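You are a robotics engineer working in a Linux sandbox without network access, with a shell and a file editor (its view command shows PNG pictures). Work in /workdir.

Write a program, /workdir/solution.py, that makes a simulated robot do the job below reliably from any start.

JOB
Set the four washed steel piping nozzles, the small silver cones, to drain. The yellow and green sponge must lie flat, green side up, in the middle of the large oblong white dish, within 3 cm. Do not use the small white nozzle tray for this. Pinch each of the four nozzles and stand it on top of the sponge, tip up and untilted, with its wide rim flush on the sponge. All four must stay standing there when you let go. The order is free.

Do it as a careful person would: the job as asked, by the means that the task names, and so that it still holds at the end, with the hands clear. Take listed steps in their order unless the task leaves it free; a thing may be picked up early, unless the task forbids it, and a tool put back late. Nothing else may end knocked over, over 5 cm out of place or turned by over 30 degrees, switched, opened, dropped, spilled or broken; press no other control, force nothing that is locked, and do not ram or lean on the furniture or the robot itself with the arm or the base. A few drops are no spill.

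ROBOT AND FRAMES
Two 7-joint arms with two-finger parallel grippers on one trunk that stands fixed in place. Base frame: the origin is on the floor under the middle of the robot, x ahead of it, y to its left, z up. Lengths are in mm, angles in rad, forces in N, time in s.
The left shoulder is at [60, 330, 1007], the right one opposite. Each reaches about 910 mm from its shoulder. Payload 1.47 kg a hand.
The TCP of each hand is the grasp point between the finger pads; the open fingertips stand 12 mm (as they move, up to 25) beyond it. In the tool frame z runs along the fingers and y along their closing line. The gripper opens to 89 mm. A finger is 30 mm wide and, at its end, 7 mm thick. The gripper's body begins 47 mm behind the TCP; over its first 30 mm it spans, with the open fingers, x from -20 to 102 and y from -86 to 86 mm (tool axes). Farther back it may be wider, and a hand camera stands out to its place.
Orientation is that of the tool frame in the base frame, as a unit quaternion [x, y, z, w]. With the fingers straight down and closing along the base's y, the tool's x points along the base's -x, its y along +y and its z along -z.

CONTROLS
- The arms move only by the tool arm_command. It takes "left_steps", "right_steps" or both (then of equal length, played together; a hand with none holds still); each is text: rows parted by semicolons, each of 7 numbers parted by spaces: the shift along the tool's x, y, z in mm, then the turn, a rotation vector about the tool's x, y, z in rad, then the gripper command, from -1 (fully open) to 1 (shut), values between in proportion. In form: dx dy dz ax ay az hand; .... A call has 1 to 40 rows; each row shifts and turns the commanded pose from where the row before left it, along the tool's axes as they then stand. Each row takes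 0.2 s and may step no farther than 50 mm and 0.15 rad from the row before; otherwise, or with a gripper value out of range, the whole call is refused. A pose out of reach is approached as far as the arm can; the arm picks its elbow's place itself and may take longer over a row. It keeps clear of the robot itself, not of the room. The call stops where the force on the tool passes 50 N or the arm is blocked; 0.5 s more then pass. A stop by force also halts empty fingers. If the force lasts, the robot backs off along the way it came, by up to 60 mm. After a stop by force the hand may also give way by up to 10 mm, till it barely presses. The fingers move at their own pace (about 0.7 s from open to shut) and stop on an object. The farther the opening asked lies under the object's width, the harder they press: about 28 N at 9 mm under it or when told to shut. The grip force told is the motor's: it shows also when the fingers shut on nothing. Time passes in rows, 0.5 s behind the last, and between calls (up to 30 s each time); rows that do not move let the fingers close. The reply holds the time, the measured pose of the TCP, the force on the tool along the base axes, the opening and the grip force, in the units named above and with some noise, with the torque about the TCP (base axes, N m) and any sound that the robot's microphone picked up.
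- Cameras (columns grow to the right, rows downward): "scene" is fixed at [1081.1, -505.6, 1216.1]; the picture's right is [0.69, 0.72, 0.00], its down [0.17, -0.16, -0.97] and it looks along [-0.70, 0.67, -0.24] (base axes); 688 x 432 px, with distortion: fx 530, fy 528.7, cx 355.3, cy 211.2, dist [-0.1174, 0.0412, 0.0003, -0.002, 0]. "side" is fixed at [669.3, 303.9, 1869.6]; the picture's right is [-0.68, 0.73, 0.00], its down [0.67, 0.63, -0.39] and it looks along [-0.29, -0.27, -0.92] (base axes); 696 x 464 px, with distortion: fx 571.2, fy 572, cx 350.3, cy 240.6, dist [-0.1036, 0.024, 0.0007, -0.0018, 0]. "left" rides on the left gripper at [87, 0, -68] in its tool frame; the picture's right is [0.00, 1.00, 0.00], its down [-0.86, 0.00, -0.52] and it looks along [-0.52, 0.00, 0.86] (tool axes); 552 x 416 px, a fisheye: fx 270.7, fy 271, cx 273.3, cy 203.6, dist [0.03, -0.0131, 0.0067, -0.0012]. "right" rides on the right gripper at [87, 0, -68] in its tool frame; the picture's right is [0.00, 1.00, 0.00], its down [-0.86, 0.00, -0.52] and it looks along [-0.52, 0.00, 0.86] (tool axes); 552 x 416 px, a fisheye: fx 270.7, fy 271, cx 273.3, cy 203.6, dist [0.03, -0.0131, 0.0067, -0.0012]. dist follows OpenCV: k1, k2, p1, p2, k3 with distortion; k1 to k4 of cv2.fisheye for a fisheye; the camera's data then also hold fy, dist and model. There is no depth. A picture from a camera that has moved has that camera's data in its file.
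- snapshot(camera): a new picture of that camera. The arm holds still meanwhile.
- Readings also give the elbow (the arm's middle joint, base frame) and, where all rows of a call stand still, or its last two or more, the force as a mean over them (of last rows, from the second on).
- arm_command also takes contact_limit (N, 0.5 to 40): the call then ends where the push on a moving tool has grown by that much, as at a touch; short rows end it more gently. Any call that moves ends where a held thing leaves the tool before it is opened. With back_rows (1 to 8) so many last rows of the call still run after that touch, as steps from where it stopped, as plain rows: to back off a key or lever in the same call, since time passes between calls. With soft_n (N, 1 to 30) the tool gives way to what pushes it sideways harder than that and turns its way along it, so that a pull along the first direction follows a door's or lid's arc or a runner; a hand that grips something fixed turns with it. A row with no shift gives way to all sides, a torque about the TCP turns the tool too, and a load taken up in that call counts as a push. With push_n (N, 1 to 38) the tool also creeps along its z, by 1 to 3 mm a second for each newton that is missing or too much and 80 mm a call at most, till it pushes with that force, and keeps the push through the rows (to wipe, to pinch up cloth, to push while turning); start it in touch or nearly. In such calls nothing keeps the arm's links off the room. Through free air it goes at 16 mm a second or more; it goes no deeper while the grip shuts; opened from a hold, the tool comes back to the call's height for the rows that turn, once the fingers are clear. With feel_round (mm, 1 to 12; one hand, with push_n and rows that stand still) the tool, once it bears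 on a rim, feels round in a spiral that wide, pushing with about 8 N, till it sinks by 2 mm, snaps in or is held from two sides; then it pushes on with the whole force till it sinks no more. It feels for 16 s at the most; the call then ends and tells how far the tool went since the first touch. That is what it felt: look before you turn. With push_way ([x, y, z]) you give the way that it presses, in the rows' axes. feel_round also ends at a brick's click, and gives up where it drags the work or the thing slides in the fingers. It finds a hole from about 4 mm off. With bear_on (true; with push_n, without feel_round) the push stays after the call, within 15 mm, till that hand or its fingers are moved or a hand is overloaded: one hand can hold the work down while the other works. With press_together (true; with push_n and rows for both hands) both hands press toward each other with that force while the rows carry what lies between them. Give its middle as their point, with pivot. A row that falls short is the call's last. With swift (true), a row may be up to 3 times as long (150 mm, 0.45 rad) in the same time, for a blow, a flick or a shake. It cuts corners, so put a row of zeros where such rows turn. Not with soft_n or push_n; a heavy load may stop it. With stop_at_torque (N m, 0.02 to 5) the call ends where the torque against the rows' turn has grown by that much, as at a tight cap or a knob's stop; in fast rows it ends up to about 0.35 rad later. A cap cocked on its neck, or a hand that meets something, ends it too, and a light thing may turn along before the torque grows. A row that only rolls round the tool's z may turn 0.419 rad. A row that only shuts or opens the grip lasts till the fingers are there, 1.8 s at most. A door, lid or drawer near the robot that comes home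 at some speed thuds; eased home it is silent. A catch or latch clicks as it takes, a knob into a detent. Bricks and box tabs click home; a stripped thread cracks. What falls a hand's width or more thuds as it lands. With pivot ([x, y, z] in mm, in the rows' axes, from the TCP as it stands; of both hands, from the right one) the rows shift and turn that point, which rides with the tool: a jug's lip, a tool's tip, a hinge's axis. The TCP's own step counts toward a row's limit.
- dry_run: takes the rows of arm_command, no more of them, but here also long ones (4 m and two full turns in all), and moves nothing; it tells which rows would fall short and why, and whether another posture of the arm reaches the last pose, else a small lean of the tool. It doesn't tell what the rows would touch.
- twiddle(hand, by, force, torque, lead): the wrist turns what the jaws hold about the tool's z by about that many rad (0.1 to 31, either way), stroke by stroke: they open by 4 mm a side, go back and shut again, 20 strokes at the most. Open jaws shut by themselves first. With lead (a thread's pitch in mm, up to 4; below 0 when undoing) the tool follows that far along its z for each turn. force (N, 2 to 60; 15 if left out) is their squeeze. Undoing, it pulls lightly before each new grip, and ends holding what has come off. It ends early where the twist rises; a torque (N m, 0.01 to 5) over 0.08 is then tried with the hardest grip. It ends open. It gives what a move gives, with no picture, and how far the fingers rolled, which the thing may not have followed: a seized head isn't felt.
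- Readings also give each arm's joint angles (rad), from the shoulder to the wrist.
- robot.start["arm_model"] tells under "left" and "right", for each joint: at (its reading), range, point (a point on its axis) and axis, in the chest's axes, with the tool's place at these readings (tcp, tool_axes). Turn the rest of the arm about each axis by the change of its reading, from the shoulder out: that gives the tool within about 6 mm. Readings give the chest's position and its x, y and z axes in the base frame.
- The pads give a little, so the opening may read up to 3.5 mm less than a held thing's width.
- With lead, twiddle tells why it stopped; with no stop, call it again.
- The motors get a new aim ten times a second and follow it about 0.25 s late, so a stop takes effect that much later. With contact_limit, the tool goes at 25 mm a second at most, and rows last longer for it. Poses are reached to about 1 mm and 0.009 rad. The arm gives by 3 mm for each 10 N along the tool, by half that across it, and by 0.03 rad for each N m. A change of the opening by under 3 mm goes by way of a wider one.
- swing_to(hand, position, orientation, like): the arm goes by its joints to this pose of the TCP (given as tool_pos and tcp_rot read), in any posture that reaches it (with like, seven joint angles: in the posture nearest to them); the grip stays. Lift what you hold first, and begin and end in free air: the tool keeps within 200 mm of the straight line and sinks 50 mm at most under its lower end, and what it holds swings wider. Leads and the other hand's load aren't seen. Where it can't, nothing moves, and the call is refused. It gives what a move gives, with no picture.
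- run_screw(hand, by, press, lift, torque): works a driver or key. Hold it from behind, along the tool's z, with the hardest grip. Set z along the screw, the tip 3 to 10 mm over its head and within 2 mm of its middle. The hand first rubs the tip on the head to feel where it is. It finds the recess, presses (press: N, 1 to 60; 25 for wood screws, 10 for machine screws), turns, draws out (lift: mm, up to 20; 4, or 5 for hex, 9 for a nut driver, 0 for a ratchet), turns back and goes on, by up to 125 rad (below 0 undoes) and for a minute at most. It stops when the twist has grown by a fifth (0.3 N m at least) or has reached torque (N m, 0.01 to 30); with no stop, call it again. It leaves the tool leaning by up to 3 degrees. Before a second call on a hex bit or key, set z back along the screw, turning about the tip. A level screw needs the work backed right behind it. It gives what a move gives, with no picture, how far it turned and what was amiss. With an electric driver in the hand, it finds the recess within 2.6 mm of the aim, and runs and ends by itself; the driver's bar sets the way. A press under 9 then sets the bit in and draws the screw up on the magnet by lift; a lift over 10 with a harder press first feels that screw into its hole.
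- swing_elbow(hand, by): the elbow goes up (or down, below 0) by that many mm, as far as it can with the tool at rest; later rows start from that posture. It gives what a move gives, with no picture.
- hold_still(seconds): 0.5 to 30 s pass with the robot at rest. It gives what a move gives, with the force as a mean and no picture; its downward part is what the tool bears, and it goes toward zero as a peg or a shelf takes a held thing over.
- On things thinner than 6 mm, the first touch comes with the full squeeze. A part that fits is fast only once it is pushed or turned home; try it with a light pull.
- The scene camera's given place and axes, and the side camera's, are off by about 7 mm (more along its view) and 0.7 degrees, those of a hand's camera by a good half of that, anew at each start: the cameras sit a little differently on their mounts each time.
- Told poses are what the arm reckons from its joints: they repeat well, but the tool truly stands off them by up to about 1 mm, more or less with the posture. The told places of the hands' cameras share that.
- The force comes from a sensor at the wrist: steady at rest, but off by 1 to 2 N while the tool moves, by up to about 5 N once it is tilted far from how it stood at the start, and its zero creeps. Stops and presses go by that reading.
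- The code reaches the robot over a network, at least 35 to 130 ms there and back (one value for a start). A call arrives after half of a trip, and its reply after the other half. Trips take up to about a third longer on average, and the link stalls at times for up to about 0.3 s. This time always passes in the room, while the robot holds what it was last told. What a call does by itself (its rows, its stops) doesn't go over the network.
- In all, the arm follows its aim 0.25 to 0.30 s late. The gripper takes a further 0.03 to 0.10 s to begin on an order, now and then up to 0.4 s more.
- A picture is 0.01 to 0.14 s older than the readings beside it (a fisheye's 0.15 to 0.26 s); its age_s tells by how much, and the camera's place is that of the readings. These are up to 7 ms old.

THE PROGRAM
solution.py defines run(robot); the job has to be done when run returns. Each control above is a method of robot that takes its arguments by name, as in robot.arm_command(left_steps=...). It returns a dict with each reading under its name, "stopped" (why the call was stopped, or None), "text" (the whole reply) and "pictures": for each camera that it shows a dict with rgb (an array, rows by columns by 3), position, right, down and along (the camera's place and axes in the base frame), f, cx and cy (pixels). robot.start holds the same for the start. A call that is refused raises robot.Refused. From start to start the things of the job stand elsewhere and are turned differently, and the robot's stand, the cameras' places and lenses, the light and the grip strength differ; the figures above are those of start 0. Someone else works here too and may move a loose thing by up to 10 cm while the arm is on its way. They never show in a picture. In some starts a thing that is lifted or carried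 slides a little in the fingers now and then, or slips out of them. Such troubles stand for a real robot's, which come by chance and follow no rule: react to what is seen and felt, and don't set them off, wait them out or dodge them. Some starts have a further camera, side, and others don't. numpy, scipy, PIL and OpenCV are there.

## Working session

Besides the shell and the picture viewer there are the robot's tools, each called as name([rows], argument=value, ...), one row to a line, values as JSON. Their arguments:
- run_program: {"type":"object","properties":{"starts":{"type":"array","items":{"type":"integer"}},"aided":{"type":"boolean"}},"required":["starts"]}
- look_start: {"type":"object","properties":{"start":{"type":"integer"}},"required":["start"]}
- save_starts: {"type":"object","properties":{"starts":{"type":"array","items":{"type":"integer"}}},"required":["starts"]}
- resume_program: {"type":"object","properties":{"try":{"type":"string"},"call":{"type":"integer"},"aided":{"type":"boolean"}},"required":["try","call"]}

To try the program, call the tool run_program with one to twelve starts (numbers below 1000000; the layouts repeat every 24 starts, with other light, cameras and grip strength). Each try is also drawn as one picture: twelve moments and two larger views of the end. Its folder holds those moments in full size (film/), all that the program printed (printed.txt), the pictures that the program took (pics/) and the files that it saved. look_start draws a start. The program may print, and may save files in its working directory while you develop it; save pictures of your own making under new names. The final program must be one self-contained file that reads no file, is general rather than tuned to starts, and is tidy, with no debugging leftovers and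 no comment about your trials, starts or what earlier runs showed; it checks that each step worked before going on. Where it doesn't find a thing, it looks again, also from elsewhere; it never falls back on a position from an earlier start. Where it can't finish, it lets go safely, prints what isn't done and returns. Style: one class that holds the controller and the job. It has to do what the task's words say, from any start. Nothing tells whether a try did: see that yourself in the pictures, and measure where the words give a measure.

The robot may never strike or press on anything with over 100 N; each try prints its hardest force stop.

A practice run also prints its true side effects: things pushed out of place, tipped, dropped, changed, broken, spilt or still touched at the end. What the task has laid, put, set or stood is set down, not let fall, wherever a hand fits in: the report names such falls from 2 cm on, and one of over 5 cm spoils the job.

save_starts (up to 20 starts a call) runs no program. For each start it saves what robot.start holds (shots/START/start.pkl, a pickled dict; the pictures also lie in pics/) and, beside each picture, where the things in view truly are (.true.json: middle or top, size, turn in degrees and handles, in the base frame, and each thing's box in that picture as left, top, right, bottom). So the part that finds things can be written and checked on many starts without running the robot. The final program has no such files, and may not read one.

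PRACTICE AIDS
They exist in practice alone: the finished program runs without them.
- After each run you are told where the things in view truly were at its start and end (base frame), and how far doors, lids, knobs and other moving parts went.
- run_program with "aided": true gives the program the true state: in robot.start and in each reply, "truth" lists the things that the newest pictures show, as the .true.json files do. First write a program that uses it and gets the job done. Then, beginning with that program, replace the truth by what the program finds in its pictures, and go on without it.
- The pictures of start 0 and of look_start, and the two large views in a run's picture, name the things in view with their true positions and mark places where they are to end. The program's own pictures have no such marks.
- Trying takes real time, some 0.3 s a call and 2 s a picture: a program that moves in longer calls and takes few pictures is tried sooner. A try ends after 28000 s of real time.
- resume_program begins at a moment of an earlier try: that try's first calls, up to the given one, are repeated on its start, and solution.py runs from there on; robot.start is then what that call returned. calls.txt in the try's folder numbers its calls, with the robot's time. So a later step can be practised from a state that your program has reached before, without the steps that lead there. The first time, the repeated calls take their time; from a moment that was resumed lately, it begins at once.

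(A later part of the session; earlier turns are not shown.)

```bash
cd /workdir && cat src/e_*.py
```

```text
# ---------------------------------------------------------------- the job

class Job:
    """Works in rounds: look, move one thing, look again. A step that fails raises RuntimeError."""

    def __init__(self, robot):
        self.robot = robot
        self.readings = robot.start
        self.hand = "right"
        self.opening = OPEN
        self.grip = None
        self.mounts = {}
        self.counter = None
        self.sponge, self.dish, self.tray = (Record(size=size, top=None, yaw=0.0)
                                             for size in (SPONGE, DISH, TRAY))
        self.on_sponge, self.in_tray, self.strays = [], [], []
        self.sponge_home = None
        self.let_go_at = None
        self.failures = []

    # ---- moving

    def reading(self, name):
        return self.readings[f"{self.hand}_{name}"]

    def axes(self):
        return Rotation.from_quat(self.reading("tcp_rot")).as_matrix()

    def pose(self):
        axes = self.axes()
        return np.r_[self.reading("tool_pos"), np.arctan2(axes[0, 1], -axes[1, 1]),
                     np.arctan2(axes[2, 0], -axes[2, 2])]

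    def unwound(self, pose):
        """The pose with its heading counted so that turns between poses spare the wrist's stop."""
        outward = bearing(pose[:3] - shoulder(self.hand))
        return np.r_[pose[:3], outward + twist(self.hand, pose), pose[4]]

    def command(self, *poses, speed=200, opening=None, rest=0, **options):
        """Go through the poses in straight lines; returns why the arm stopped early, if it did."""
        self.opening = self.opening if opening is None else opening
        last, axes, rows = self.unwound(self.pose()), self.axes(), []
        for goal in map(self.unwound, poses):
            count = max(np.linalg.norm((goal - last)[:3]) / (speed * ROW_TIME),
                        np.linalg.norm((goal - last)[3:]) / 0.13)
            for pose in np.linspace(last, goal, int(count) + 2)[1:]:
                turn = Rotation.from_matrix(axes.T @ tool_axes(pose)).as_rotvec()
                rows.append([*(pose - last)[:3] @ axes, *turn])
                last, axes = pose, tool_axes(pose)
        rows = [" ".join(f"{value:.4f}" for value in (*row, 1 - 2 * self.opening / OPEN))
                for row in rows + [[0] * 6] * rest]
        for first in range(0, len(rows), 40):
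            steps = {f"{self.hand}_steps": ";".join(rows[first:first + 40])}
            self.readings = self.robot.arm_command(**steps, **options)
            if self.readings["stopped"]:
                break
        return self.readings["stopped"]

    def move(self, *poses, **options):
        """A move that has to arrive, with what is held still in the fingers."""
        stopped = self.command(*poses, **options)
        if stopped and not self.grip and "left the tool" in stopped:
            stopped = self.command(*poses, **options)
        self.check_hold()
        if stopped or (poses and np.linalg.norm((self.pose() - poses[-1])[:3]) > 5):
            raise RuntimeError(f"the {self.hand} hand did not arrive: {stopped or 'out of reach'}")

    def check_hold(self):
        if self.grip and self.reading("gripper_force") < 0.7:
            self.grip, self.let_go_at = None, self.pose()[:3]
            raise RuntimeError("nothing is between the fingers")

    def fly(self, goal, **options):
        """Take the empty hand to a pose, passing high over the things unless it is near."""
        start = self.pose()
        z = max(start[2], goal[2], self.counter + 130 if apart(start, goal) > 80 else 0)
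        z = max(lifted_clear(raised(pose, z - pose[2]), hand_shape(OPEN), self.things(), 8)[2]
                for pose in np.linspace(self.unwound(start), self.unwound(goal), 12))
        corners = [leaned_out(self.hand, raised(pose, z - pose[2])) for pose in (start, goal)
                   if z > pose[2] + 3]
        self.move(*corners, leaned_out(self.hand, goal), **options)

    def park(self):
        start, side = self.pose(), SIDE[self.hand]
        self.command(raised(start, 20) - np.r_[80 * tool_axes(start)[:, 2], 0, 0],
                     np.array([300, 470 * side, 1250, -100 * DEG * side, 0]), opening=OPEN)

    def untwist(self):
        """Undo the winding of the shoulder's joints against each other, which costs reach."""
        if abs(self.reading("joint angles")[2]) > 1.1:
            self.fly(np.array([480, 100 * SIDE[self.hand], 1200, -0.5 * SIDE[self.hand], 0.3]))
            with suppress(self.robot.Refused):
                self.readings = self.robot.swing_to(hand=self.hand, position=self.reading("tool_pos"),
                                                    orientation=self.reading("tcp_rot"), like=EASY_POSTURE)

    def use(self, hand):
        if hand != self.hand:
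            self.park()
            self.hand = hand
        if hand not in self.mounts:
            self.survey()

    def best_hand(self):
        """The hand that has to stretch least for what is still to do."""
        def effort(hand):
            sources = [nozzle.base for nozzle in self.in_tray + self.strays]
            if not sources and len(self.on_sponge) < len(SPOTS):
                sources = to_world(self.tray, [(-45, 0), (45, 0)])
            return (max(720, apart(self.dish.top, shoulder(hand)) - 30,
                        *(apart(source, shoulder(hand)) for source in sources))
                    + 25 * (hand != self.hand))
        return min(SIDE, key=effort)

    # ---- looking

    def things(self, but=None):
        return [thing for thing in (self.sponge, self.dish, self.tray, *self.on_sponge,
                                    *self.in_tray, *self.strays) if thing is not but]

    def view(self):
        picture = self.robot.snapshot(camera=self.hand)["pictures"][self.hand]
        return make_view(picture, self.pose(), self.reading("opening"),
                         self.mounts.get(self.hand, np.zeros(6)), self.grip and self.grip.load)

    def camera(self):
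        """The hand camera's place in the tool's frame."""
        start = self.robot.start
        axes = Rotation.from_quat(start[f"{self.hand}_tcp_rot"]).as_matrix()
        return np.subtract(start["pictures"][self.hand]["position"],
                           start[f"{self.hand}_tool_pos"]) @ axes

    def look(self, point, height):
        """A view from so high over the point, or from as near to there as the arm gets."""
        self.untwist()
        heading = bearing(point - shoulder(self.hand))
        leans = np.arange(30 if apart(point, shoulder(self.hand)) > 500 else 15, 56, 5) * DEG
        poses = (pose_with(self.camera(), point + UP * height - short * unit(heading), heading, lean)
                 for short in range(0, 1000, 10) for lean in leans)
        poses = (lifted_clear(pose, hand_shape(OPEN), self.things(), 12) for pose in poses)
        self.fly(next(pose for pose in poses if reaches(self.hand, pose)), opening=OPEN, rest=2)
        return self.view()

    def survey(self):
        """Look over the whole counter; the first time, that also calibrates the hand's camera."""
        side, views = SIDE[self.hand], []
        for x, y, z, heading, lean in SURVEY:
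            pose = pose_with(self.camera(), (x, y * side, z), heading * DEG * side, lean * DEG)
            self.move(pose, opening=OPEN, rest=2)
            views.append(self.view())
        if self.hand not in self.mounts:
            calibration = calibrate(views)
            if calibration is None:
                raise RuntimeError("the counter cannot be made out")
            self.mounts[self.hand], self.counter = calibration
        for box in (self.dish, self.tray, self.sponge):
            self.notice(box, views)

    def notice(self, box, views):
        """Bring the box's place up to date if the views show it; tells whether they do."""
        found = find_box(views, box, self.counter + box.size.height, self.dish if box is self.tray else None)
        if found is None:
            return False
        in_dish = box is self.sponge and self.dish.top is not None and outside(self.dish, found.top) < 0
        box.top = at_height(found.top, self.counter + box.size.height + WALL * in_dish)
        box.yaw += wrap(found.yaw - box.yaw, np.pi)
        return True

    def locate(self, box):
        """See the box from straight above, surveying the counter if it is not where it was."""
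        for _ in range(3):
            before = box.top
            if not self.notice(box, [self.look(box.top, 210)]):
                self.survey()
            elif apart(box.top, before) < 25:
                return
        raise RuntimeError(f"the {box.size.name} is not to be seen")

    def nozzles_on(self, box):
        """Look down on both halves of the sponge or the tray for the nozzles that are there."""
        for _ in range(3):
            before = box.top
            halves = to_world(box, np.array([(1, 0), (-1, 0)]) * box.size.length * 0.22)
            tips = NOZZLE_HEIGHT if box is self.sponge else NOZZLE_HEIGHT + WALL - box.size.height
            views = [self.look(half, tips + 140) for half in halves]
            if not self.notice(box, views):
                self.locate(box)
            elif apart(box.top, before) < 8:
                seen = nozzles_seen(views, self.things()[:3], at_height(box.top, self.counter), 80)
                return [nozzle for nozzle in seen if outside(box, nozzle.middle) < 0]
        raise RuntimeError(f"the {box.size.name} does not stay put")

    def strays_near(self, place, height, reach):
        """Look from four sides for nozzles not yet known, in the dish or on the counter."""
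        place = at_height(place, self.counter)
        views = [self.look(place + (15 + reach / 5) * unit(self.dish.yaw + turn), height) for turn in TURNS[3::6]]
        return [nozzle for nozzle in nozzles_seen(views, self.things()[:3], place, reach)
                if min(outside(box, nozzle.middle) for box in (self.sponge, self.tray)) > 0
                and all(apart(nozzle.middle, known.middle) > 15 for known in self.strays)]

    def count_nozzles(self):
        """See what is left in the tray and search for the rest, beginning where one was last seen."""
        before, self.in_tray = self.in_tray, self.nozzles_on(self.tray)
        gone = [old for old in before if all(apart(old.middle, new.middle) > 10 for new in self.in_tray)]
        last = [nozzle.middle for nozzle in gone + self.strays] + [self.let_go_at]
        places = [*to_world(self.dish, [(-43, 0), (43, 0)]), *np.linspace(self.tray.top, self.dish.top, 4)[1:3],
                  *(box.top + 130 * unit(box.yaw + turn) for box in (self.tray, self.dish) for turn in TURNS[::4]),
                  self.sponge_home]
        self.strays = []
        for place in last + sorted(places, key=lambda place: apart(place, last[0])):
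            promising = sum(self.failures_at(nozzle) < 2 for nozzle in self.strays)
            if len(self.on_sponge + self.in_tray) + promising >= len(SPOTS):
                break
            for guess in self.strays_near(place, 225, 125):
                self.strays += [nozzle for nozzle in self.strays_near(guess.middle, 185, 50)
                                if apart(nozzle.middle, guess.middle) < 20]

    def failures_at(self, nozzle):
        return sum(apart(place, nozzle.middle) < 8 for place in self.failures)

    # ---- planning

    def arm_fits(self, pose, things):
        """Whether the arm reaches over the pose, and its thick links keep off the counter and the things."""
        if not reaches(self.hand, raised(pose, max(15, self.counter + 85 - pose[2]))):
            return False
        links = np.vstack([carried(np.outer((-130, -190, -250), UP), pose), wrist(self.hand, pose)])
        return links[-1, 2] > self.counter + 78 and clearance(things, links) > 60

    def stance(self, grip, foot, headings, leans, things, loaded):
        """The cost and the pose of the roomiest easy way to have the grip's foot at a place."""
        poses = [pose_with(grip.offset, foot, heading, lean) for heading, lean in product(headings, leans)]
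        poses = [pose for pose in poses if self.arm_fits(pose, things)]
        if not poses:
            return np.inf, None
        shape = np.vstack([hand_shape(grip.open), grip.load][:1 + loaded])
        rooms = clearance(things, np.array([carried(shape, pose) for pose in poses]))
        costs = [0.6 * max(0, 7 - room) ** 2 + 2 * abs(twist(self.hand, pose))
                 + 0.6 * (pose[4] - grip.lean) / DEG if room > 0.5 else np.inf
                 for pose, room in zip(poses, rooms)]
        return min(costs), poses[np.argmin(costs)]

    def stance_on_counter(self, grip, headings, lean, things):
        """The same for a bare place on the counter, between the dish, the tray and the sponge's home."""
        corners = [at_height(point, self.counter) for point in (self.sponge_home, self.dish.top, self.tray.top)]
        best = np.inf, None
        for shares in (shares for shares in product(range(11), repeat=3) if sum(shares) == 10):
            place = np.average(corners, axis=0, weights=shares)
            if clearance(things, place[None]) > 45 and outside(self.dish, place) > 0:
                cost, pose = self.stance(grip, place, headings, [lean], things, True)
                cost += np.std(shares) + max(0, apart(place, shoulder(self.hand)) - 590) / 20
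                best = min(best, (cost, pose), key=lambda plan: plan[0])
        return best

    def choose_grip(self, grips, taking, placing):
        """Of grips with their costs, the best for both ends of a transfer, and its taking pose."""
        best = np.inf, None, None
        for cost, grip in sorted(grips, key=lambda pair: pair[0]):
            if cost < best[0]:
                taking_cost, pose = taking(grip)
                if cost + taking_cost < best[0]:
                    best = min(best, (cost + taking_cost + placing(grip)[0], grip, pose),
                               key=lambda plan: plan[0])
        if best[1] is None:
            raise RuntimeError("the hand has no room or reach for a grip")
        return best[1:]

    def route(self, goal, things):
        """Poses that take the load to just over the goal, as low as is clear of the things."""
        start, goal = self.unwound(self.pose()), self.unwound(goal)
        sag = 10 * UP @ tool_axes(start)
        shape = np.vstack([hand_shape(self.grip.open), self.grip.load - sag])
        low = self.counter + DISH.height + 16
        bends = [np.r_[unit(angle), 0, 0] for angle in np.arange(0, 360, 45) * DEG]
        routes = []
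        for via in (goal, *(goal + 45 * bend for bend in bends),
                    *((start + goal) / 2 + 80 * bend for bend in bends)):
            way = np.vstack([np.linspace(start, via, int(apart(start, via) / 15 + 5 * abs(via - start)[3]) + 2),
                             np.linspace(via, goal, int(apart(via, goal) / 14) + 1)[1:]])
            way = [raised(pose, low - carried(self.grip.offset, pose)[2]) for pose in way]
            way = np.array([lifted_clear(pose, shape, things, 5) for pose in way])
            way[:, 2] = ndimage.maximum_filter1d(way[:, 2], 3)
            routes.append(way)

        def drawback(way):
            loads = np.array([carried(self.grip.load, pose) for pose in way])
            heights = loads[:, 0, 2] - self.counter
            grazing = np.clip(25 - clearance([thing for thing in things if hasattr(thing, "axis")], loads), 0, 25)
            return sum(not reaches(self.hand, pose) for pose in way), np.sum((heights + grazing) ** 3)
        return min(routes, key=drawback)

    # ---- handling

    def take(self, thing, grip, pose):
        above = lifted_clear(raised(pose, 40), hand_shape(grip.open), self.things(), 8)
        self.fly(above, opening=grip.open, speed=120, rest=1)
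        self.move(pose, speed=25, contact_limit=3)
        self.command(opening=grip.shut, rest=2)
        self.grip, grip.taken_at, grip.width = grip, pose, self.reading("opening")
        self.check_hold()
        for nozzles in (self.on_sponge, self.in_tray, self.strays):
            nozzles[:] = [nozzle for nozzle in nozzles if nozzle is not thing]

    def allow_for_slide(self):
        """A cone that slides down lets the fingers close, which tells how far it has gone."""
        grip, closed = self.grip, self.grip.width - self.reading("opening")
        if closed > 1:
            slide = closed / (2 * NOZZLE_TAPER) * UP @ self.axes()
            grip.offset, grip.load, grip.width = grip.offset - slide, grip.load - slide, grip.width - closed

    def carry(self, thing, placing):
        """Take the load to just over its place; returns the pose for setting it down there."""
        for _ in range(4):
            goal = placing(self.grip)[1]
            if goal is None:
                break
            level = pose_with(self.grip.offset, carried(self.grip.offset, goal), goal[3],
                              min(goal[4], self.grip.lean + 12 * DEG))
            way = self.route(level, self.things(but=thing))
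            stopped = self.command(*way, speed=80, rest=2)
            self.check_hold()
            self.allow_for_slide()
            if not stopped and np.linalg.norm((self.pose() - way[-1])[:3]) < 5:
                return goal
        raise RuntimeError("the load cannot be brought to its place")

    def set_down(self, pose, touch):
        """Lower the load to the pose or until it touches, let go and draw the fingers off it."""
        if not self.command(raised(pose, 4), speed=12, contact_limit=3):
            self.command(pose, speed=7, contact_limit=touch)
        self.command(opening=self.grip.open, rest=2)
        self.grip, self.let_go_at = None, carried(self.grip.offset, pose)
        self.move(raised(self.pose(), 20) - np.r_[25 * tool_axes(pose)[:, 2], 0, 0], speed=60)

    def recover(self):
        """Put back what is still held and get the fingers clear of everything."""
        if self.grip:
            home = self.grip.taken_at
            z = max(self.pose()[2], home[2] + 45) + 30
            self.command(raised(self.pose(), z - self.pose()[2]), raised(home, z - home[2]), speed=80)
            self.command(raised(self.pose(), home[2] - 8 - self.pose()[2]), speed=12, contact_limit=2)
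            self.command(opening=self.grip.open, rest=2)
            self.grip = None
        if self.counter and self.pose()[2] < self.counter + 110:
            self.command(opening=max(self.opening, 28), rest=2)
            self.command(raised(self.pose(), self.counter + 115 - self.pose()[2]), speed=60)

    # ---- the steps

    def lay_sponge(self):
        sponge, dish = self.sponge, self.dish
        self.count_nozzles()
        before = sponge.top
        if not self.notice(sponge, [self.look(sponge.top, 140)]) or apart(sponge.top, before) > 25:
            raise RuntimeError("the sponge is no longer where it was")
        others = [dish, self.tray, *self.in_tray, *self.strays]

        def taking(grip):
            return self.stance(grip, sponge.top - UP * SPONGE.height, sponge.yaw + np.array([0, np.pi]),
                               [grip.lean], others, False)

        def placing(grip):
            away = dish.top - shoulder(self.hand)
            nearer = np.clip((np.hypot(*away[:2]) - 700) / 3, 0, 15) * unit(bearing(away))
            local = np.clip(to_local(dish, dish.top - nearer), (-15, -9), (15, 9))
            return self.stance(grip, at_height(to_world(dish, local), self.counter + WALL),
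                               dish.yaw + TURNS, [grip.lean], others, True)

        grips = [(0.3 * lean + over, sponge_grip(lean * DEG, over))
                 for lean in range(15, 56, 5) for over in (6, 22)]
        self.take(sponge, *self.choose_grip(grips, taking, placing))
        for _ in range(3):
            before, goal = dish.top, self.carry(sponge, placing)
            if not self.notice(dish, [self.view()]) or apart(dish.top, before) < 6:
                break
        sponge.top, sponge.yaw = carried(self.grip.offset, goal) + UP * SPONGE.height, goal[3]
        self.set_down(raised(goal, -6), 1.5)

    def settled(self, nozzle):
        return apart(to_world(self.sponge, SPOTS), nozzle.base).min() < 7 and self.flush(nozzle)

    def flush(self, nozzle):
        return not nozzle.fallen and outside(self.sponge, nozzle.base) < -NOZZLE_RADIUS

    def stand_nozzle(self, nozzle):
        seen = dark_tips(self.look(nozzle.base, NOZZLE_HEIGHT + 140), nozzle.base[2])
        seen = [tip for tip in seen if apart(tip.base, nozzle.base) < 5]
        if seen:
            nozzle.base = seen[0].base
        elif nozzle.base[2] > self.counter:
            raise RuntimeError("the nozzle is no longer where it was")
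        others = self.things(but=nozzle)

        def taking(grip):
            return self.stance(grip, nozzle.base, self.tray.yaw + TURNS, [grip.lean], others, False)

        def placing(grip):
            onward = sum(unit(bearing(self.sponge.top - origin))
                         for origin in (shoulder(self.hand), self.tray.top))
            spots = [spot for spot in to_world(self.sponge, SPOTS)
                     if all(apart(spot, other.base) > 25 for other in self.on_sponge if other is not nozzle)]
            if not spots:
                return np.inf, None
            return self.stance(grip, max(spots, key=lambda spot: spot @ onward), self.sponge.yaw + TURNS,
                               grip.lean + np.arange(0, 13, 4) * DEG, others, False)

        grips = [(lean + 0.2 * abs(shift) + 0.8 * over, nozzle_grip(lean * DEG, shift, over))
                 for lean in range(6, 50, 4) for shift in (0, 4, -4) for over in (5, 9, 19)]
        self.take(nozzle, *self.choose_grip(grips, taking, placing))
        goal = self.carry(nozzle, placing)
        if not sponge_stays(self.view(), self.sponge, self.on_sponge):
            raise RuntimeError("the sponge is no longer where it was")
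        self.set_down(raised(goal, 1), 0.8)

    def right_nozzle(self, nozzle):
        """Stand a fallen nozzle up on the counter or, if it lies badly for that, lay it there."""
        others, yaw = self.things(but=nozzle), bearing(nozzle.axis)
        sideways = bearing(self.sponge_home - shoulder(self.hand)) + np.array([-105, -80, 80, 105]) * DEG
        righting = fallen_grip(0, -9 * DEG, -11)

        def taking(grip):
            return self.stance(grip, at_height(nozzle.base, nozzle.middle[2]), [yaw - grip.turn],
                               [grip.lean], others, False)

        def placing(grip):
            if grip is righting:
                return self.stance_on_counter(grip, TURNS[:13] - np.pi / 2, 73 * DEG, others)
            return self.stance_on_counter(grip, sideways - grip.turn, grip.lean, others)

        grips = [(200 + lean + abs(shift) + 10 * (turn % 180 > 0), fallen_grip(turn * DEG, lean * DEG, shift))
                 for turn, shift in ((0, -8), (0, -26), (180, 0), (180, 26), *product((90, 270), (-9, 0, 9)))
                 for lean in range(0, 41, 10)]
        self.take(nozzle, *self.choose_grip([(0, righting)] + grips, taking, placing))
        grip, goal = self.grip, self.carry(nozzle, placing)
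        over = carried(grip.offset, self.pose())
        self.move(*(pose_with(grip.offset, over, goal[3], lean)
                    for lean in np.linspace(self.pose()[4], goal[4], 8)[1:]), rest=2)
        self.set_down(raised(goal, self.counter + 1.5 - carried(hand_shape(grip.shut), goal)[:, 2].min()), 0.8)

    def handle_a_nozzle(self):
        """Take on the most promising nozzle: one in the others' way first, a fallen one last."""
        self.count_nozzles()
        waiting = ([nozzle for nozzle in self.on_sponge if not self.settled(nozzle)] + self.strays
                   + sorted(self.in_tray, key=lambda nozzle: apart(nozzle.base, shoulder(self.hand))))
        if not waiting:
            raise RuntimeError("no further nozzle is to be seen")
        nozzle = min(waiting, key=lambda n: self.failures_at(n) + 1.5 * (n.fallen and outside(self.tray, n.middle) < 0))
        self.failures.append(nozzle.middle)
        (self.right_nozzle if nozzle.fallen else self.stand_nozzle)(nozzle)
        self.failures.pop()

    def undone(self):
        """What the last look showed to be missing."""
        if self.dish.top is None or self.sponge.top is None or apart(self.sponge.top, self.dish.top) > 24:
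            return "the sponge does not lie in the middle of the dish, and no nozzle drains there"
        missing = len(SPOTS) - sum(map(self.flush, self.on_sponge))
        return f"{missing} of the nozzles do not stand on the sponge" if missing > 0 else None

    def inspect(self):
        """Find the things if need be, choose the hand, and see how far the job has got."""
        if any(box.top is None for box in self.things()[:3]):
            self.park()
            self.hand = "left" if self.hand == "right" else "right"
            self.survey()
            for box in self.things()[:3]:
                if box.top is None:
                    raise RuntimeError(f"the {box.size.name} is not to be seen")
            self.sponge_home, self.let_go_at = self.sponge.top, self.tray.top
        self.use(self.best_hand())
        self.locate(self.dish)
        seen = self.nozzles_on(self.sponge)
        self.on_sponge = seen if outside(self.dish, self.sponge.top) < -SPONGE.width / 2 else []

    def run(self):
        for rounds_left in range(ROUNDS, -1, -1):
            try:
                self.inspect()
                if not self.undone() or not rounds_left:
                    break
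                if apart(self.sponge.top, self.dish.top) > 24:
                    self.lay_sponge()
                else:
                    self.handle_a_nozzle()
            except (RuntimeError, self.robot.Refused) as trouble:
                print(f"Looking again, as {trouble}.")
                self.recover()
        self.park()
        print(f"Not done: {self.undone()}." if self.undone() else "The four nozzles drain on the sponge.")


def run(robot):
    Job(robot).run()
```

```bash
cd /workdir && cat src/b_*.py src/c_*.py src/d_*.py
```

```text
# ---------------------------------------------------------------- hand camera

def remount(view, mount):
    """Set a view's camera pose from the told one and the mount's error (shift, turn)."""
    view.eye = view.told_eye + view.told_axes @ mount[:3]
    view.axes = view.told_axes @ Rotation.from_rotvec(mount[3:]).as_matrix()


def make_view(picture, pose, opening, mount, load=None):
    """A fisheye picture with its camera and a mask of what the hand and its load leave free."""
    rgb = np.asarray(picture["rgb"], np.float32)
    axes = np.column_stack([picture["right"], picture["down"], picture["along"]])
    view = Record(rgb=rgb, grey=rgb.mean(axis=2), dist=np.array(picture["dist"], float),
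                  focal=np.array([picture["f"], picture["fy"]]),
                  middle=np.array([picture["cx"], picture["cy"]]),
                  told_eye=np.array(picture["position"], float),
                  told_axes=Rotation.from_matrix(axes).as_matrix())
    remount(view, mount)
    rows, columns = np.indices(rgb.shape[:2])
    off_axis = np.hypot(columns - view.middle[0], rows - view.middle[1]) / view.focal[0]
    view.free = (off_axis < 1.05).astype(np.float32)
    half, tip = opening / 2, fingertip(opening)
    parts = [((-24, 24), (-70, 70), (-75, -48))]
    for side in (1, -1):
        parts.append(((-16, 16), (side * (half - 1), side * (half + 11)), (tip - 42, tip + 1)))
        parts.append(((-12, 12), (side * (half - 1), side * (half + 35)), (-70, tip - 38)))
    for part in parts:
        hide(view, carried(np.array(list(product(*part))), pose), 1 if load is None else 8)
    if load is not None:
        hide(view, np.vstack([carried(load, raised(pose, by)) for by in (-8, NOZZLE_HEIGHT)]), 6)
    return view


def hide(view, points, margin=1):
    """Mark what lies behind the points' hull, grown by so many pixels, as unseen."""
    hull = cv2.convexHull(project(view, points).astype(np.int32))
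    cv2.fillConvexPoly(view.free, hull, 0)
    cv2.polylines(view.free, [hull], True, 0, 2 * margin)


def distort(view, angle):
    return angle * (1 + angle ** 2 * np.polyval(view.dist[::-1], angle ** 2))


def project(view, points):
    seen = (points - view.eye) @ view.axes
    aside = np.maximum(np.hypot(seen[..., 0], seen[..., 1]), 1e-9)
    scale = distort(view, np.minimum(np.arctan2(aside, seen[..., 2]), 1.6)) / aside
    return view.middle + view.focal * seen[..., :2] * scale[..., None]


def sample(image, pixels):
    """The image's values at a two-dimensional array of pixels."""
    return cv2.remap(image, pixels.astype(np.float32), None, cv2.INTER_LINEAR)


def level_grid(middle, reach, step):
    """A square grid of points on a level plane: rows run along y, columns along x."""
    ticks = np.arange(-reach, reach + step / 2, step)
    x, y = np.meshgrid(ticks, ticks)
    return np.stack([x, y, np.zeros_like(x)], axis=-1) + middle


def cast(eye, points, z):
    """Where the rays from the eye through the points meet the level z."""
    rays = points - eye
    return eye + rays * ((z - eye[2]) / rays[..., 2:])


def landmarks(view):
    """SIFT features of the view, redrawn as if looking straight down: camera rays, descriptors."""
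    depth, reach = 300, 380
    grid = level_grid(view.eye - UP * depth, reach, 1)
    pixels = project(view, grid)
    free = cv2.erode((sample(view.free, pixels) > 0.99).astype(np.uint8), np.ones((9, 9)))
    grey = sample(view.grey, pixels)
    grey = np.clip(grey * 110 / np.median(grey[free > 0]), 0, 255).astype(np.uint8)
    keys, descriptors = cv2.SIFT_create(3000, enable_precise_upscale=True).detectAndCompute(grey, free)
    rays = np.array([(key.pt[0] - reach, key.pt[1] - reach, -depth) for key in keys])
    return rays.reshape(-1, 3) @ view.axes, descriptors


def calibrate(views):
    """The mount error and counter height that make the counter's grain agree in all views."""
    marks = [landmarks(view) for view in views]
    pairs = []
    for (a, (rays_a, desc_a)), (b, (rays_b, desc_b)) in combinations(zip(views, marks), 2):
        if min(len(rays_a), len(rays_b)) < 2:
            continue
        good = [best for best, second in cv2.BFMatcher().knnMatch(desc_a, desc_b, k=2)
                if best.distance < 0.7 * second.distance]
        pairs.append((a, rays_a[[m.queryIdx for m in good]], b, rays_b[[m.trainIdx for m in good]]))
    if not pairs:
        return None

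    def gaps(guess):
        for view in views:
            remount(view, guess[:6])
        return np.concatenate([(cast(a.eye, a.eye + rays_a @ a.axes.T, guess[6])
                                - cast(b.eye, b.eye + rays_b @ b.axes.T, guess[6]))[:, :2]
                               for a, rays_a, b, rays_b in pairs])

    def agreeing(guess, within):
        return np.linalg.norm(gaps(guess), axis=1) < within

    heights = np.arange(500, min(view.eye[2] for view in views) - 100, 5)
    guess = max((np.r_[np.zeros(6), z] for z in heights), key=lambda g: agreeing(g, 12).sum())
    likely = np.array([4, 4, 4, 0.007, 0.007, 0.007])
    for within in (20, 4, 2):
        kept = agreeing(guess, within)
        if kept.sum() < 60:
            return None
        guess = least_squares(lambda g: np.r_[gaps(g)[kept].ravel(), 3 * g[:6] / likely], guess,
                              loss="soft_l1", x_scale=np.r_[likely, 4]).x
    for view in views:
        remount(view, guess[:6])
    return guess[:6], guess[6]


# ---------------------------------------------------------------- sponge, dish and tray

def greenness(view):
    red, green, blue = np.log(cv2.GaussianBlur(view.rgb, (0, 0), 0.8) + 8).transpose(2, 0, 1)
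    return np.minimum(green - red, green - blue)


def shade(view, size):
    """An image in which a box of this kind stands out from what lies around it."""
    return greenness(view) if size is SPONGE else np.log(view.grey + 15)


def outline(size):
    """Points on the straight sides of a box and their outward normals, in its own axes."""
    points, normals = [], []
    for normal in ((1, 0), (0, 1), (-1, 0), (0, -1)):
        out, along = (size.length, size.width) if normal[0] else (size.width, size.length)
        span = along / 2 - size.corner - 2
        for offset in np.linspace(-span, span, int(span / 2)):
            points.append(np.multiply(normal, out / 2) + np.multiply(normal[::-1], offset))
            normals.append(normal)
    return np.array(points), np.array(normals, float)


def fit_box(views, guess, windows=(9, 5, 3)):
    """Move a box until its silhouette lies on edges; support is the share of it that does."""
    box = Record(size=guess.size, top=guess.top.copy(), yaw=guess.yaw, support=0.0)
    local, local_normals = outline(box.size)
    levers = local[:, 0] * local_normals[:, 1] - local[:, 1] * local_normals[:, 0]
    slopes = np.column_stack([local_normals, levers / 50, np.ones(len(local))])
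    wall = 6 if box.size is SPONGE else box.size.height - 3
    images = [shade(view, box.size) for view in views]
    for window in windows:
        offsets = np.arange(-window - 2, window + 2.1, 0.25)
        normals = local_normals @ level_axes(box.yaw)
        rows, shifts, strengths = [], [], []
        for view, image in zip(views, images):
            points = to_world(box, local)
            points[np.sum((view.eye - points) * normals, axis=1) > 0] -= UP * wall
            lines = points[:, None] + normals[:, None] * offsets[:, None]
            seen = sample(view.free, project(view, lines)).min(axis=1) > 0.99
            profile = np.mean([sample(image, project(view, lines + np.cross(UP, normals)[:, None] * s))
                               for s in (-3, -1, 1, 3)], axis=0)
            fall = (profile[:, :-10] - profile[:, 10:])[seen]
            rows.append(slopes[seen])
            shifts.append(offsets[5:-5][fall.argmax(axis=1)])
            strengths.append(fall.max(axis=1))
        rows, shifts, strengths = map(np.concatenate, (rows, shifts, strengths))
        strong = strengths > 0.06
        if strong.sum() < len(local) / 3:
            return box
        weights = np.clip(strengths / np.median(strengths[strong]), 0, 1) ** 2 * strong
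        change = least_squares(lambda c: np.r_[(rows @ c - shifts) * weights, 0.1 * c[:3], c[3]],
                               np.zeros(4), loss="soft_l1", f_scale=0.3).x
        box.top, box.yaw = to_world(box, change[:2]), box.yaw + change[2] / 50
    on_edge = strong & (np.abs(rows @ change - shifts) < 1.3)
    if abs(change[3]) < 3 and np.abs(rows[on_edge, :2]).sum(axis=0).min() >= 5:
        box.support = on_edge.mean()
    return box


def sponge_guesses(view, z):
    step = 1.5
    grid = level_grid(at_height(view.eye, z), 1.3 * (view.eye[2] - z), step)
    green = sample(greenness(view) * view.free, project(view, grid)) > 0.18
    green = cv2.morphologyEx(green.astype(np.uint8), cv2.MORPH_OPEN, np.ones((5, 5)))
    for contour in cv2.findContours(green, cv2.RETR_EXTERNAL, cv2.CHAIN_APPROX_SIMPLE)[0]:
        if 0.6 < cv2.contourArea(contour) * step ** 2 / (SPONGE.length * SPONGE.width) < 1.6:
            (x, y), (a, b), angle = cv2.minAreaRect(contour)
            yield Record(size=SPONGE, top=grid[0, 0] + [x * step, y * step, 0],
                         yaw=angle * DEG + (a < b) * np.pi / 2)


def white_guesses(view, z, size):
    """Rectangles of this size that are brighter than what is around and end at their corners."""
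    step = 3
    grid = level_grid(at_height(view.eye, z), 1.2 * (view.eye[2] - z) + 30, step)
    pixels = project(view, grid)
    light = sample(cv2.GaussianBlur(shade(view, size), (0, 0), 1), pixels)
    light = cv2.morphologyEx(light, cv2.MORPH_OPEN, np.ones((2, 2)))
    layers = np.dstack([light, sample(view.free, pixels)])
    half = np.round(np.array([size.width, size.length]) / 2 / step).astype(int)
    middle = (len(grid) - 1) / 2
    found = []
    for degrees in range(0, 180, 3):
        turn = cv2.getRotationMatrix2D((middle, middle), degrees, 1)
        turned, free = cv2.warpAffine(layers, turn, light.shape).transpose(2, 0, 1)
        score = 0
        for axis, sign in product((0, 1), (1, -1)):
            along = 1 - axis
            fall = np.roll(turned, sign, axis) - np.roll(turned, -sign, axis)
            fall = np.clip(fall, -0.5, 0.5) * np.roll(free, 2, axis) * np.roll(free, -2, axis)
            side = np.maximum(ndimage.uniform_filter1d(fall, 2 * half[along] - 3, along), 0)
            stub = np.maximum(ndimage.uniform_filter1d(fall, 11, along) - 0.15, 0)
            overrun = np.roll(stub, half[along] + 7, along) + np.roll(stub, -half[along] - 7, along)
            score = score + np.roll(side - overrun, -sign * half[axis], axis)
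        row, column = np.unravel_index(score.argmax(), score.shape)
        offset = (np.array([column, row]) - middle) * step @ level_axes(degrees * DEG)
        found.append(Record(size=size, top=grid.mean(axis=(0, 1)) + offset, yaw=degrees * DEG,
                            score=score.max()))
    return [guess for guess in distinct(found, "top", 10)[:2] if guess.score > 0.8]


def distinct(things, place, spacing):
    """The things, best first, without those that a better one stands close to."""
    kept = []
    for thing in sorted(things, key=lambda t: -t.score):
        if all(apart(getattr(thing, place), getattr(other, place)) > spacing for other in kept):
            kept.append(thing)
    return kept


def find_box(views, last, z, beside=None):
    """The box, at its last place or elsewhere with its top at the height z, or None."""
    fits = [] if last.top is None else [fit_box(views, last)]
    if not fits or fits[0].support < 0.8:
        for view in views:
            guesses = sponge_guesses(view, z) if last.size is SPONGE else white_guesses(view, z, last.size)
            fits += [fit_box(views, guess) for guess in guesses]
    fits = [box for box in fits if box.support > 0.55
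            and (beside is None or beside.top is None or outside(beside, box.top) > 0)]
    return max(fits, key=lambda box: box.support, default=None)


def sponge_stays(view, sponge, nozzles):
    """Whether the view is green where the sponge should be, and only there, as far as it shows."""
    for nozzle in nozzles:
        hide(view, cone_points(nozzle), 8)
    grid = level_grid(sponge.top, 75, 2)
    pixels = project(view, grid)
    green, gap = sample(greenness(view), pixels) > 0.15, outside(sponge, grid)
    wrong = np.where(green, gap > 10, gap < -4) & (sample(view.free, pixels) > 0.99)
    return wrong.sum() < 25


# ---------------------------------------------------------------- nozzles

def disc(diameter):
    return cv2.getStructuringElement(cv2.MORPH_ELLIPSE, (diameter, diameter))


def dark_tips(view, floor):
    """Nozzles standing at the height floor, by their tips' holes, which are black from above."""
    step, z = 0.5, floor + NOZZLE_HEIGHT - 1
    grid = level_grid(at_height(view.eye, z), 0.45 * (view.eye[2] - z), step)
    pixels = project(view, grid)
    light = cv2.GaussianBlur(sample(view.rgb[..., 1], pixels), (0, 0), 1) + 3
    dark = 1 - light / cv2.morphologyEx(light, cv2.MORPH_CLOSE, disc(31))
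    free = cv2.erode(sample(view.free, pixels), disc(9), borderValue=0) > 0.99
    labels, count = ndimage.label(cv2.dilate((dark > 0.6).astype(np.uint8), disc(5)))
    tips = []
    for label in range(1, count + 1):
        hole = (labels == label) & (dark > 0.6)
        middle, radius = cv2.minEnclosingCircle(grid[hole][:, :2].astype(np.float32))
        around = np.abs(apart(grid[..., :2], middle) - radius - 2) < 1
        if free[hole].all() and radius < 7 and light[hole].min() < 0.35 * np.percentile(light[around], 30):
            tips.append(upright(at_height(middle, floor), -apart(middle, view.eye[:2])))
    return tips


def without(views, boxes, whole):
    """Copies of the views in which the boxes' edges and walls, or all of them, count as unseen."""
    corners = np.array([(1, 1), (1, -1), (-1, -1), (-1, 1), (1, 1)])
    views = [Record(**{**vars(view), "free": view.free.copy()}) for view in views]
    for view, box, side in product(views, boxes, range(4)):
        ends, half = corners[side:side + 2], np.array([box.size.length, box.size.width]) / 2
        top = to_world(box, np.vstack([ends * (half + 1), ends * (half - WALL - 1) * (not whole)]))
        turned_away = (view.eye - top[0]) @ (top.mean(axis=0) - box.top) < 0
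        depth = 0 if box.size is SPONGE and turned_away else box.size.height - WALL * turned_away
        hide(view, np.vstack([top, top - UP * depth]))
    return views


def blur(image, sigma):
    return cv2.GaussianBlur(image.astype(np.float32), (0, 0), sigma)


def detail(image, mask, fine, coarse):
    """What is between the two sizes in the masked part of an image."""
    return (blur(image, fine) - blur(image * mask, coarse) / (blur(mask, coarse) + 1e-3)) * mask


def correlate(image, kernel):
    return cv2.filter2D(image.astype(np.float32), -1, kernel.astype(np.float32),
                        borderType=cv2.BORDER_CONSTANT)


def peaks(score, least):
    return zip(*np.nonzero((score > least) & (score == ndimage.maximum_filter(score, 15))))


def redrawn(views, grid):
    """Each view's logarithmic brightness on the grid, and where the view shows the grid."""
    pixels = [project(view, grid) for view in views]
    return (np.array([sample(np.log(view.grey + 10), at) for view, at in zip(views, pixels)]),
            np.array([cv2.erode(sample(view.free, at), disc(5)) > 0.99 for view, at in zip(views, pixels)]))


def streaked_cones(views, middle, reach):
    """Nozzles lying at the middle's height, by the streaks of light that run toward their tips."""
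    step, half = 0.75, NOZZLE_HEIGHT / 2
    grid = level_grid(middle, reach, step)
    lights, seen = redrawn(views, grid + UP * NOZZLE_RADIUS)
    dy, dx = (np.array([detail(slope, mask, 0.7, 3) for slope, mask in zip(slopes, seen)])
              for slopes in np.gradient(lights, axis=(1, 2)))
    doubled = (dx + 1j * dy) ** 2  # with the angle doubled, rising and falling slopes add up
    doubled /= (np.abs(doubled) + 0.03 ** 2) * np.maximum(seen.sum(axis=0), len(views) / 2)
    direction, strength = doubled.sum(axis=0), np.abs(doubled).sum(axis=0)
    yaws, scores = np.arange(0, 360, 6) * DEG, []
    for yaw in yaws:
        along, across = (level_grid(0 * UP, 33, step) @ level_axes(yaw).T).transpose(2, 0, 1)
        radius = NOZZLE_RADIUS - NOZZLE_TAPER * (along + half)
        body = (np.abs(along - 2) < half - 2) & (np.abs(across) < radius)
        ends = (np.abs(np.abs(along) - half - 9) < 6) & (np.abs(across) < 7)
        streak = -np.exp(2j * (yaw - np.arctan2(across * NOZZLE_TAPER, radius) * body))
        zones = body & (across < 0), body & (across > 0), ends
        fits = [correlate(direction.real, streak.real * zone) + correlate(direction.imag, streak.imag * zone)
                for zone in zones]
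        flanks = [2 * fit - correlate(strength, zone) for fit, zone in zip(fits, zones[:2])]
        scores.append((sum(flanks) / 2 + np.minimum(*flanks) - np.maximum(fits[2], 0)) / body.sum())
    best, yaw = np.max(scores, axis=0), yaws[np.argmax(scores, axis=0)]
    return [fallen(grid[at], yaw[at], best[at]) for at in peaks(best, -0.1)]


def gaps_in_grain(views, middle, reach):
    """Nozzles standing on the counter, as round patches where the views disagree on its grain."""
    step = 0.75
    grid = level_grid(middle, reach, step)
    lights, seen = redrawn(views, grid)
    smooth = np.array([blur(light, 2) for light in lights])
    glare = smooth > np.where(seen, smooth, np.inf).min(axis=0) + 1
    seen &= ~np.array([cv2.dilate(cv2.erode(mask.astype(np.uint8), disc(13)), disc(25)) > 0 for mask in glare])
    grains = [detail(light, mask, 1.2, 3.5) for light, mask in zip(lights, seen)]
    agreement, pairs = np.zeros((2, *grid.shape[:2]))
    for (a, seen_a), (b, seen_b) in combinations(zip(grains, seen), 2):
        both = seen_a & seen_b
        agreement += both * blur(2 * a * b, 2.5) / (blur((a * a + b * b) * both, 2.5) + 0.002)
        pairs += both
    radius = np.linalg.norm(level_grid(0 * UP, 27, step), axis=-1)
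    zones = [zone / zone.sum() for zone in (radius < NOZZLE_RADIUS, np.abs(radius - 21) < 6)]
    shares = [correlate(pairs > 0, zone) for zone in zones]
    inner, outer = (correlate(agreement / np.maximum(pairs, 1), zone) / np.maximum(share, 0.3)
                    for zone, share in zip(zones, shares))
    score = (outer - inner) * (shares[0] > 0.6) * (outer > 0.55)
    return [upright(grid[at], score[at]) for at in peaks(score, 0.4)]


def nozzles_seen(views, boxes, middle, reach):
    """All nozzles that the views show around a point of the counter; the sponge is the first box."""
    def floor(point):
        box = next((box for box in boxes if outside(box, point) < 0), None)
        return counter if box is None else box.top[2] if box.size is SPONGE else counter + WALL

    counter = middle[2]
    gaps = [gap for gap in gaps_in_grain(without(views, boxes, True), middle, reach + 20)
            if floor(gap.base) == counter]
    lying, standing = [], [gap for gap in gaps if gap.score > 0.55]
    for z in (counter + WALL, boxes[0].top[2]):
        for cone in streaked_cones(without(views, boxes, False), at_height(middle, z), reach):
            under = floor(cone.middle)
            in_gap = under == counter and any(apart(cone.middle, gap.middle) < 18 for gap in gaps)
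            if abs(under - z) <= WALL + 1 and (cone.score > 0.235 or in_gap):
                lying.append(fallen(at_height(cone.middle, under), bearing(cone.axis), cone.score))
        standing += [tip for view in views for tip in dark_tips(view, z) if floor(tip.base) == z
                     and all(abs(outside(box, tip.base)) > NOZZLE_RADIUS for box in boxes[1:])
                     and all(apart(tip.base, view.eye) < apart(tip.base, other.eye) + 15 for other in views)]
    lying = distinct(lying, "middle", 18)
    standing = [nozzle for nozzle in distinct(standing, "middle", 15)
                if clearance(lying, nozzle.base[None] + UP * NOZZLE_RADIUS) > 6]
    return [nozzle for nozzle in lying + standing if apart(nozzle.middle, middle) < reach]
```

```bash
cd /workdir && cat dbg.py x2.py x3.py fake.py t6.py ed.py lg.sh lg2.sh crop.py; ls runs | tail -12
```

```text
ROUNDS=10
import pickle, time, traceback, sys
class Debug(Job):
    def __init__(s, r):
        super().__init__(r); s.T={}; s.shots=[]; s.f=open('log.txt','w'); s.upd(r.start); s.n=0
    def log(s,*a): print(*a,file=s.f,flush=True)
    def upd(s,rep):
        ch=[]
        for t in rep.get('truth',[]):
            o=s.T.get(t['name']); k='centre' if 'centre' in t else 'top'
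            if o and k in t and k in o and (np.linalg.norm(np.subtract(o[k],t[k]))>1.5 or abs(o.get('tilt',0)-t.get('tilt',0))>2): ch.append((t['name'][:8],[int(x) for x in t[k]],t.get('tilt')))
            s.T[t['name']]=t
        return ch
    def command(s,*poses,**kw):
        who=[f.name for f in traceback.extract_stack()[:-1] if f.name not in('move','fly','command')][-1]
        st=super().command(*poses,**kw); p=s.pose()
        s.log('  %6.1f'%s.readings['time_s'],who,s.hand[0],'%.0f %.0f %.1f h%.0f l%.0f'%(*p[:3],*p[3:]/DEG),'e%.1f'%np.linalg.norm((p-poses[-1])[:3]) if poses else '','F',s.reading('ft_force')[2],'op',s.reading('opening'),s.reading('gripper_force'),'J%.1f,%.1f,%.1f'%tuple(s.reading('joint angles')[:3]),(st or '')[:40],*s.upd(s.readings))
        if poses and not st and np.linalg.norm((p-poses[-1])[:3])>5: s.log('SHORT',np.round(poses[0],2),np.round(poses[-1],2),[l for l in s.readings['text'].split('\n') if 'reach' in l],s.reading('joint angles'),s.reading('elbow'))
        return st
    def view(s):
        who=[f.name for f in traceback.extract_stack()[:-1] if f.name not in('look','view','<listcomp>')][-1]
        rep=s.robot.snapshot(camera=s.hand); ch=s.upd(rep); pic=rep['pictures'][s.hand]
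        if ch: s.log('   seen',*ch)
        a=(s.pose(),s.reading('opening'),s.mounts.get(s.hand,np.zeros(6)),s.grip and s.grip.load)
        s.shots.append(dict(tag=getattr(s,'tag',None) or who,hand=s.hand,pic={**pic,'rgb':cv2.imencode('.png',pic['rgb'])[1]},T=dict(s.T),args=a,t=s.readings['time_s']))
        return make_view(pic,*a)
    def notice(s,box,views):
        t=time.process_time(); r=super().notice(box,views)
        s.log('   notice #%d'%(len(s.shots)-1),box.size.name,r and (np.round(box.top,1),round(box.yaw/DEG,1)),'%.1fs'%(time.process_time()-t)); return r
    def nozzles_on(s,box):
        r=super().nozzles_on(box); s.log('   nozzles on',box.size.name,[np.round(to_local(box,n.base),1).tolist()+['L']*n.fallen for n in r]); return r
    def strays_near(s,p,*a):
        r=super().strays_near(p,*a); s.log('   strays #%d'%(len(s.shots)-1),np.round(p[:2]),a,[(np.round(n.middle,1).tolist(),'L%.0f'%(bearing(n.axis)/DEG) if n.fallen else 'U',round(float(n.score),2)) for n in r]); return r
    def choose_grip(s,*a):
        t=time.process_time(); g,p=super().choose_grip(*a); c,q=a[2](g)
        s.log('PLAN lean %.0f off %s pick cost %.1f tw %.0f place cost %.1f tw %.0f lean %.0f  %.1fs'%(g.lean/DEG,np.round(g.offset,1),a[1](g)[0],twist(s.hand,p)/DEG,c,twist(s.hand,q)/DEG,q[4]/DEG,time.process_time()-t)); return g,p
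    def recover(s):
        s.log('TROUBLE',sys.exc_info()[1]); super().recover()
    def main(s): s.run()
def run(robot):
    j=Debug(robot)
    try: j.main()
    except BaseException:
        j.log(traceback.format_exc()); print("CRASH")
    finally:
        pickle.dump(dict(shots=j.shots,mounts=j.mounts,counter=j.counter),open('shots.pkl','wb'))
def scatter(s,rng):
    s.inspect(); s.lay_sponge(); s.locate(s.sponge)
    kinds=[('granite',1)]
    for where,lie in kinds:
        s.in_tray=s.nozzles_on(s.tray)
        if not s.in_tray: break
        n=min(s.in_tray,key=lambda n:apart(n.base,shoulder(s.hand)))
        others=s.things(but=n)
        grips=[(lean+0.8*over,nozzle_grip(lean*DEG,sh,over)) for lean in range(6,50,4) for sh in (0,4,-4) for over in (9,19)]
        for _ in range(3000):
            p=s.tray.top+(s.dish.top-s.tray.top)*rng.uniform(0,1)+np.r_[rng.uniform(-90,90,2),0]
            d,t,g=outside(s.dish,p),outside(s.tray,p),outside(s.sponge,p)
            ok={'granite':d>18 and t>18 and (p-s.tray.top)@unit(45*DEG)>10 and (p-s.tray.top)@unit(-45*DEG)<20,'dish':d<-18 and g>18,'tray':t<-20,'sponge':g<-22}[where]
            if ok and apart(p,shoulder(s.hand))<(680 if where=='granite' else 760) and all(apart(p,o.base)>38 for o in others if hasattr(o,'axis')): break
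        else: continue
        p=at_height(p,{'granite':s.counter,'sponge':s.sponge.top[2]}.get(where,s.counter+4))
        placing=lambda g:s.stance(g,p+UP*14*lie,TURNS,[g.lean],others,False)
        try:
            s.take(n,*s.choose_grip(grips,lambda g:s.stance(g,n.base,s.tray.yaw+TURNS,[g.lean],others,False),placing))
            goal=s.carry(n,placing); s.in_tray=[m for m in s.in_tray if m is not n]
            if lie:
                goal=lifted_clear(pose_with(s.grip.offset,p+UP*18,goal[3]+rng.uniform(-.7,.7),goal[4]+48*DEG),hand_shape(34),others,3)
                s.move(raised(s.pose(),15),raised(goal,35),goal); s.command(opening=34,rest=2); s.grip=None; s.move(raised(goal,60))
            else: s.set_down(raised(goal,1),0.8)
            s.strays.append(upright(p,0))
        except RuntimeError: s.recover()
def main(s):
    rng=np.random.default_rng(int(abs(s.readings['left_tool_pos'][0])*10))
    scatter(s,rng); s.look((s.tray.top+s.dish.top)/2,300)
    for i,n in enumerate(s.strays):
        c=at_height(n.base,s.counter)+np.r_[rng.uniform(-35,35,2),0]; s.tag='search%d'%i
        for a in (0,1,2,3): s.look(c+45*unit(a*np.pi/2),185)
Debug.main=main
ROUNDS=3
def main(s):
    rng=np.random.default_rng(int(abs(s.readings['left_tool_pos'][0])*10))
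    scatter(s,rng); s.look((s.tray.top+s.dish.top)/2,300); s.log('SCATTERED',[(n[:2],t['centre'],t['tilt']) for n,t in s.T.items() if n.endswith('nozzle')])
    s.strays=[]; s.run()
Debug.main=main
from t_box import *
from tru import truth,load
def fake(s,full=3):
    T=truth(s); j=Job(Record(start=load(s))); j.counter=910.
    j.sponge_home=np.array(T['sponge']['centre'],float)
    j.dish.top=at_height(T['coaster tray']['top'],930.); j.dish.yaw=T['coaster tray']['turn']*DEG if 'turn' in T['coaster tray'] else [v for k,v in T['coaster tray'].items() if 'yaw' in k or 'turn' in k][0]*DEG
    j.tray.top=at_height(T['nozzle tray']['centre'],930.); j.tray.yaw=135*DEG
    j.sponge.top=at_height(j.dish.top,946.); j.sponge.yaw=j.dish.yaw; j.hand='left'; j.hand=j.best_hand()
    j.on_sponge=[upright(p,0) for p in to_world(j.sponge,SPOTS)[:full]]
    j.in_tray=[upright(at_height(p,914),0) for p in to_world(j.tray,[(-45,0),(-15,0),(15,0)])]
    return j
from fake import *
for s in range(24):
    j=fake(s); g=fallen_grip(0,-9*DEG,-11); t=time.time(); out=[]
    for h in (j.hand,):
        c,p=j.stance_on_counter(g,TURNS[:13]-np.pi/2,73*DEG,j.things())
        out.append('none' if p is None else '%s h%.0f tw%.0f wz%.0f c%.1f'%(np.round(p[:2]),p[3]/DEG,twist(h,p)/DEG,wrist(h,p)[2]-910,c))
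        g2=fallen_grip(np.pi,0,0); c,p=j.stance_on_counter(g2,TURNS,0,j.things())
        if p is not None:
            f=carried(g2.offset,p); o=bearing(f-shoulder(h))
            out.append('lay %s d%.0f pick '%(np.round(f[:2]),apart(f,shoulder(h)))+''.join('.x'[int(j.stance(g,f,[o+a*DEG],[g.lean],j.things(),False)[0]<np.inf)] for a in range(-150,151,30)))
    print(s,j.hand,*out,'%.1fs'%(time.time()-t))
class F:
    def __init__(s,n):
        import glob; s.n=glob.glob(f'src/{n}_*.py')[0] if len(n)==1 else n; s.s=open(s.n).read()
    def r(s,a,b):
        assert s.s.count(a)==1,(s.s.count(a),a); s.s=s.s.replace(a,b); return s
    def cut(s,a,b,new):
        assert s.s.count(a)==1,(s.s.count(a),a); i=s.s.index(a); j=s.s.index(b,i) if b else len(s.s); s.s=s.s[:i]+new+s.s[j:]; return s
    def w(s): open(s.n,'w').write(s.s)
#!/bin/bash
for d in runs/$1; do echo == $d; grep "SCATT\|PLAN\|TROUBLE\|nozzles on sponge\|Error\|stray" $d/log.txt | grep -v "sponge \[\]" | cut -c1-${2:-130}; done
#!/bin/bash
for d in runs/$1; do echo == $d; sed -n '/SCATT/,$p' $d/log.txt | grep "SCATT\|PLAN\|TROUBLE\|nozzles on.*L\|Error\|stray" | sed 's/ cost / /g' | cut -c1-${2:-170}; done
from t_box import *
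def mv(s): return make_view({**s['pic'],'rgb':cv2.imdecode(s['pic']['rgb'],1)},*s['args'])
if __name__=='__main__':
  ims=[]
  for a in sys.argv[1:]:
    d,idx=a.split(':'); S=pickle.load(open(glob.glob('runs/'+d)[0]+'/shots.pkl','rb'))['shots']
    for i in idx.split(','):
        v=mv(S[int(i)]); g=level_grid(at_height(v.eye,940),60,0.4); im=u8(sample(v.rgb,project(v,g)))[::-1].copy(); cv2.putText(im,f'{d[4:]} #{i}',(5,15),0,0.5,(255,0,0),1); ims.append(im)
  mont(ims,min(5,len(ims)),'/tmp/m.png',1)
019_start7
019_start9
020_start7
020_start9
021_start10
021_start11
021_start16
021_start2
021_start20
021_start21
021_start3
021_start6
```

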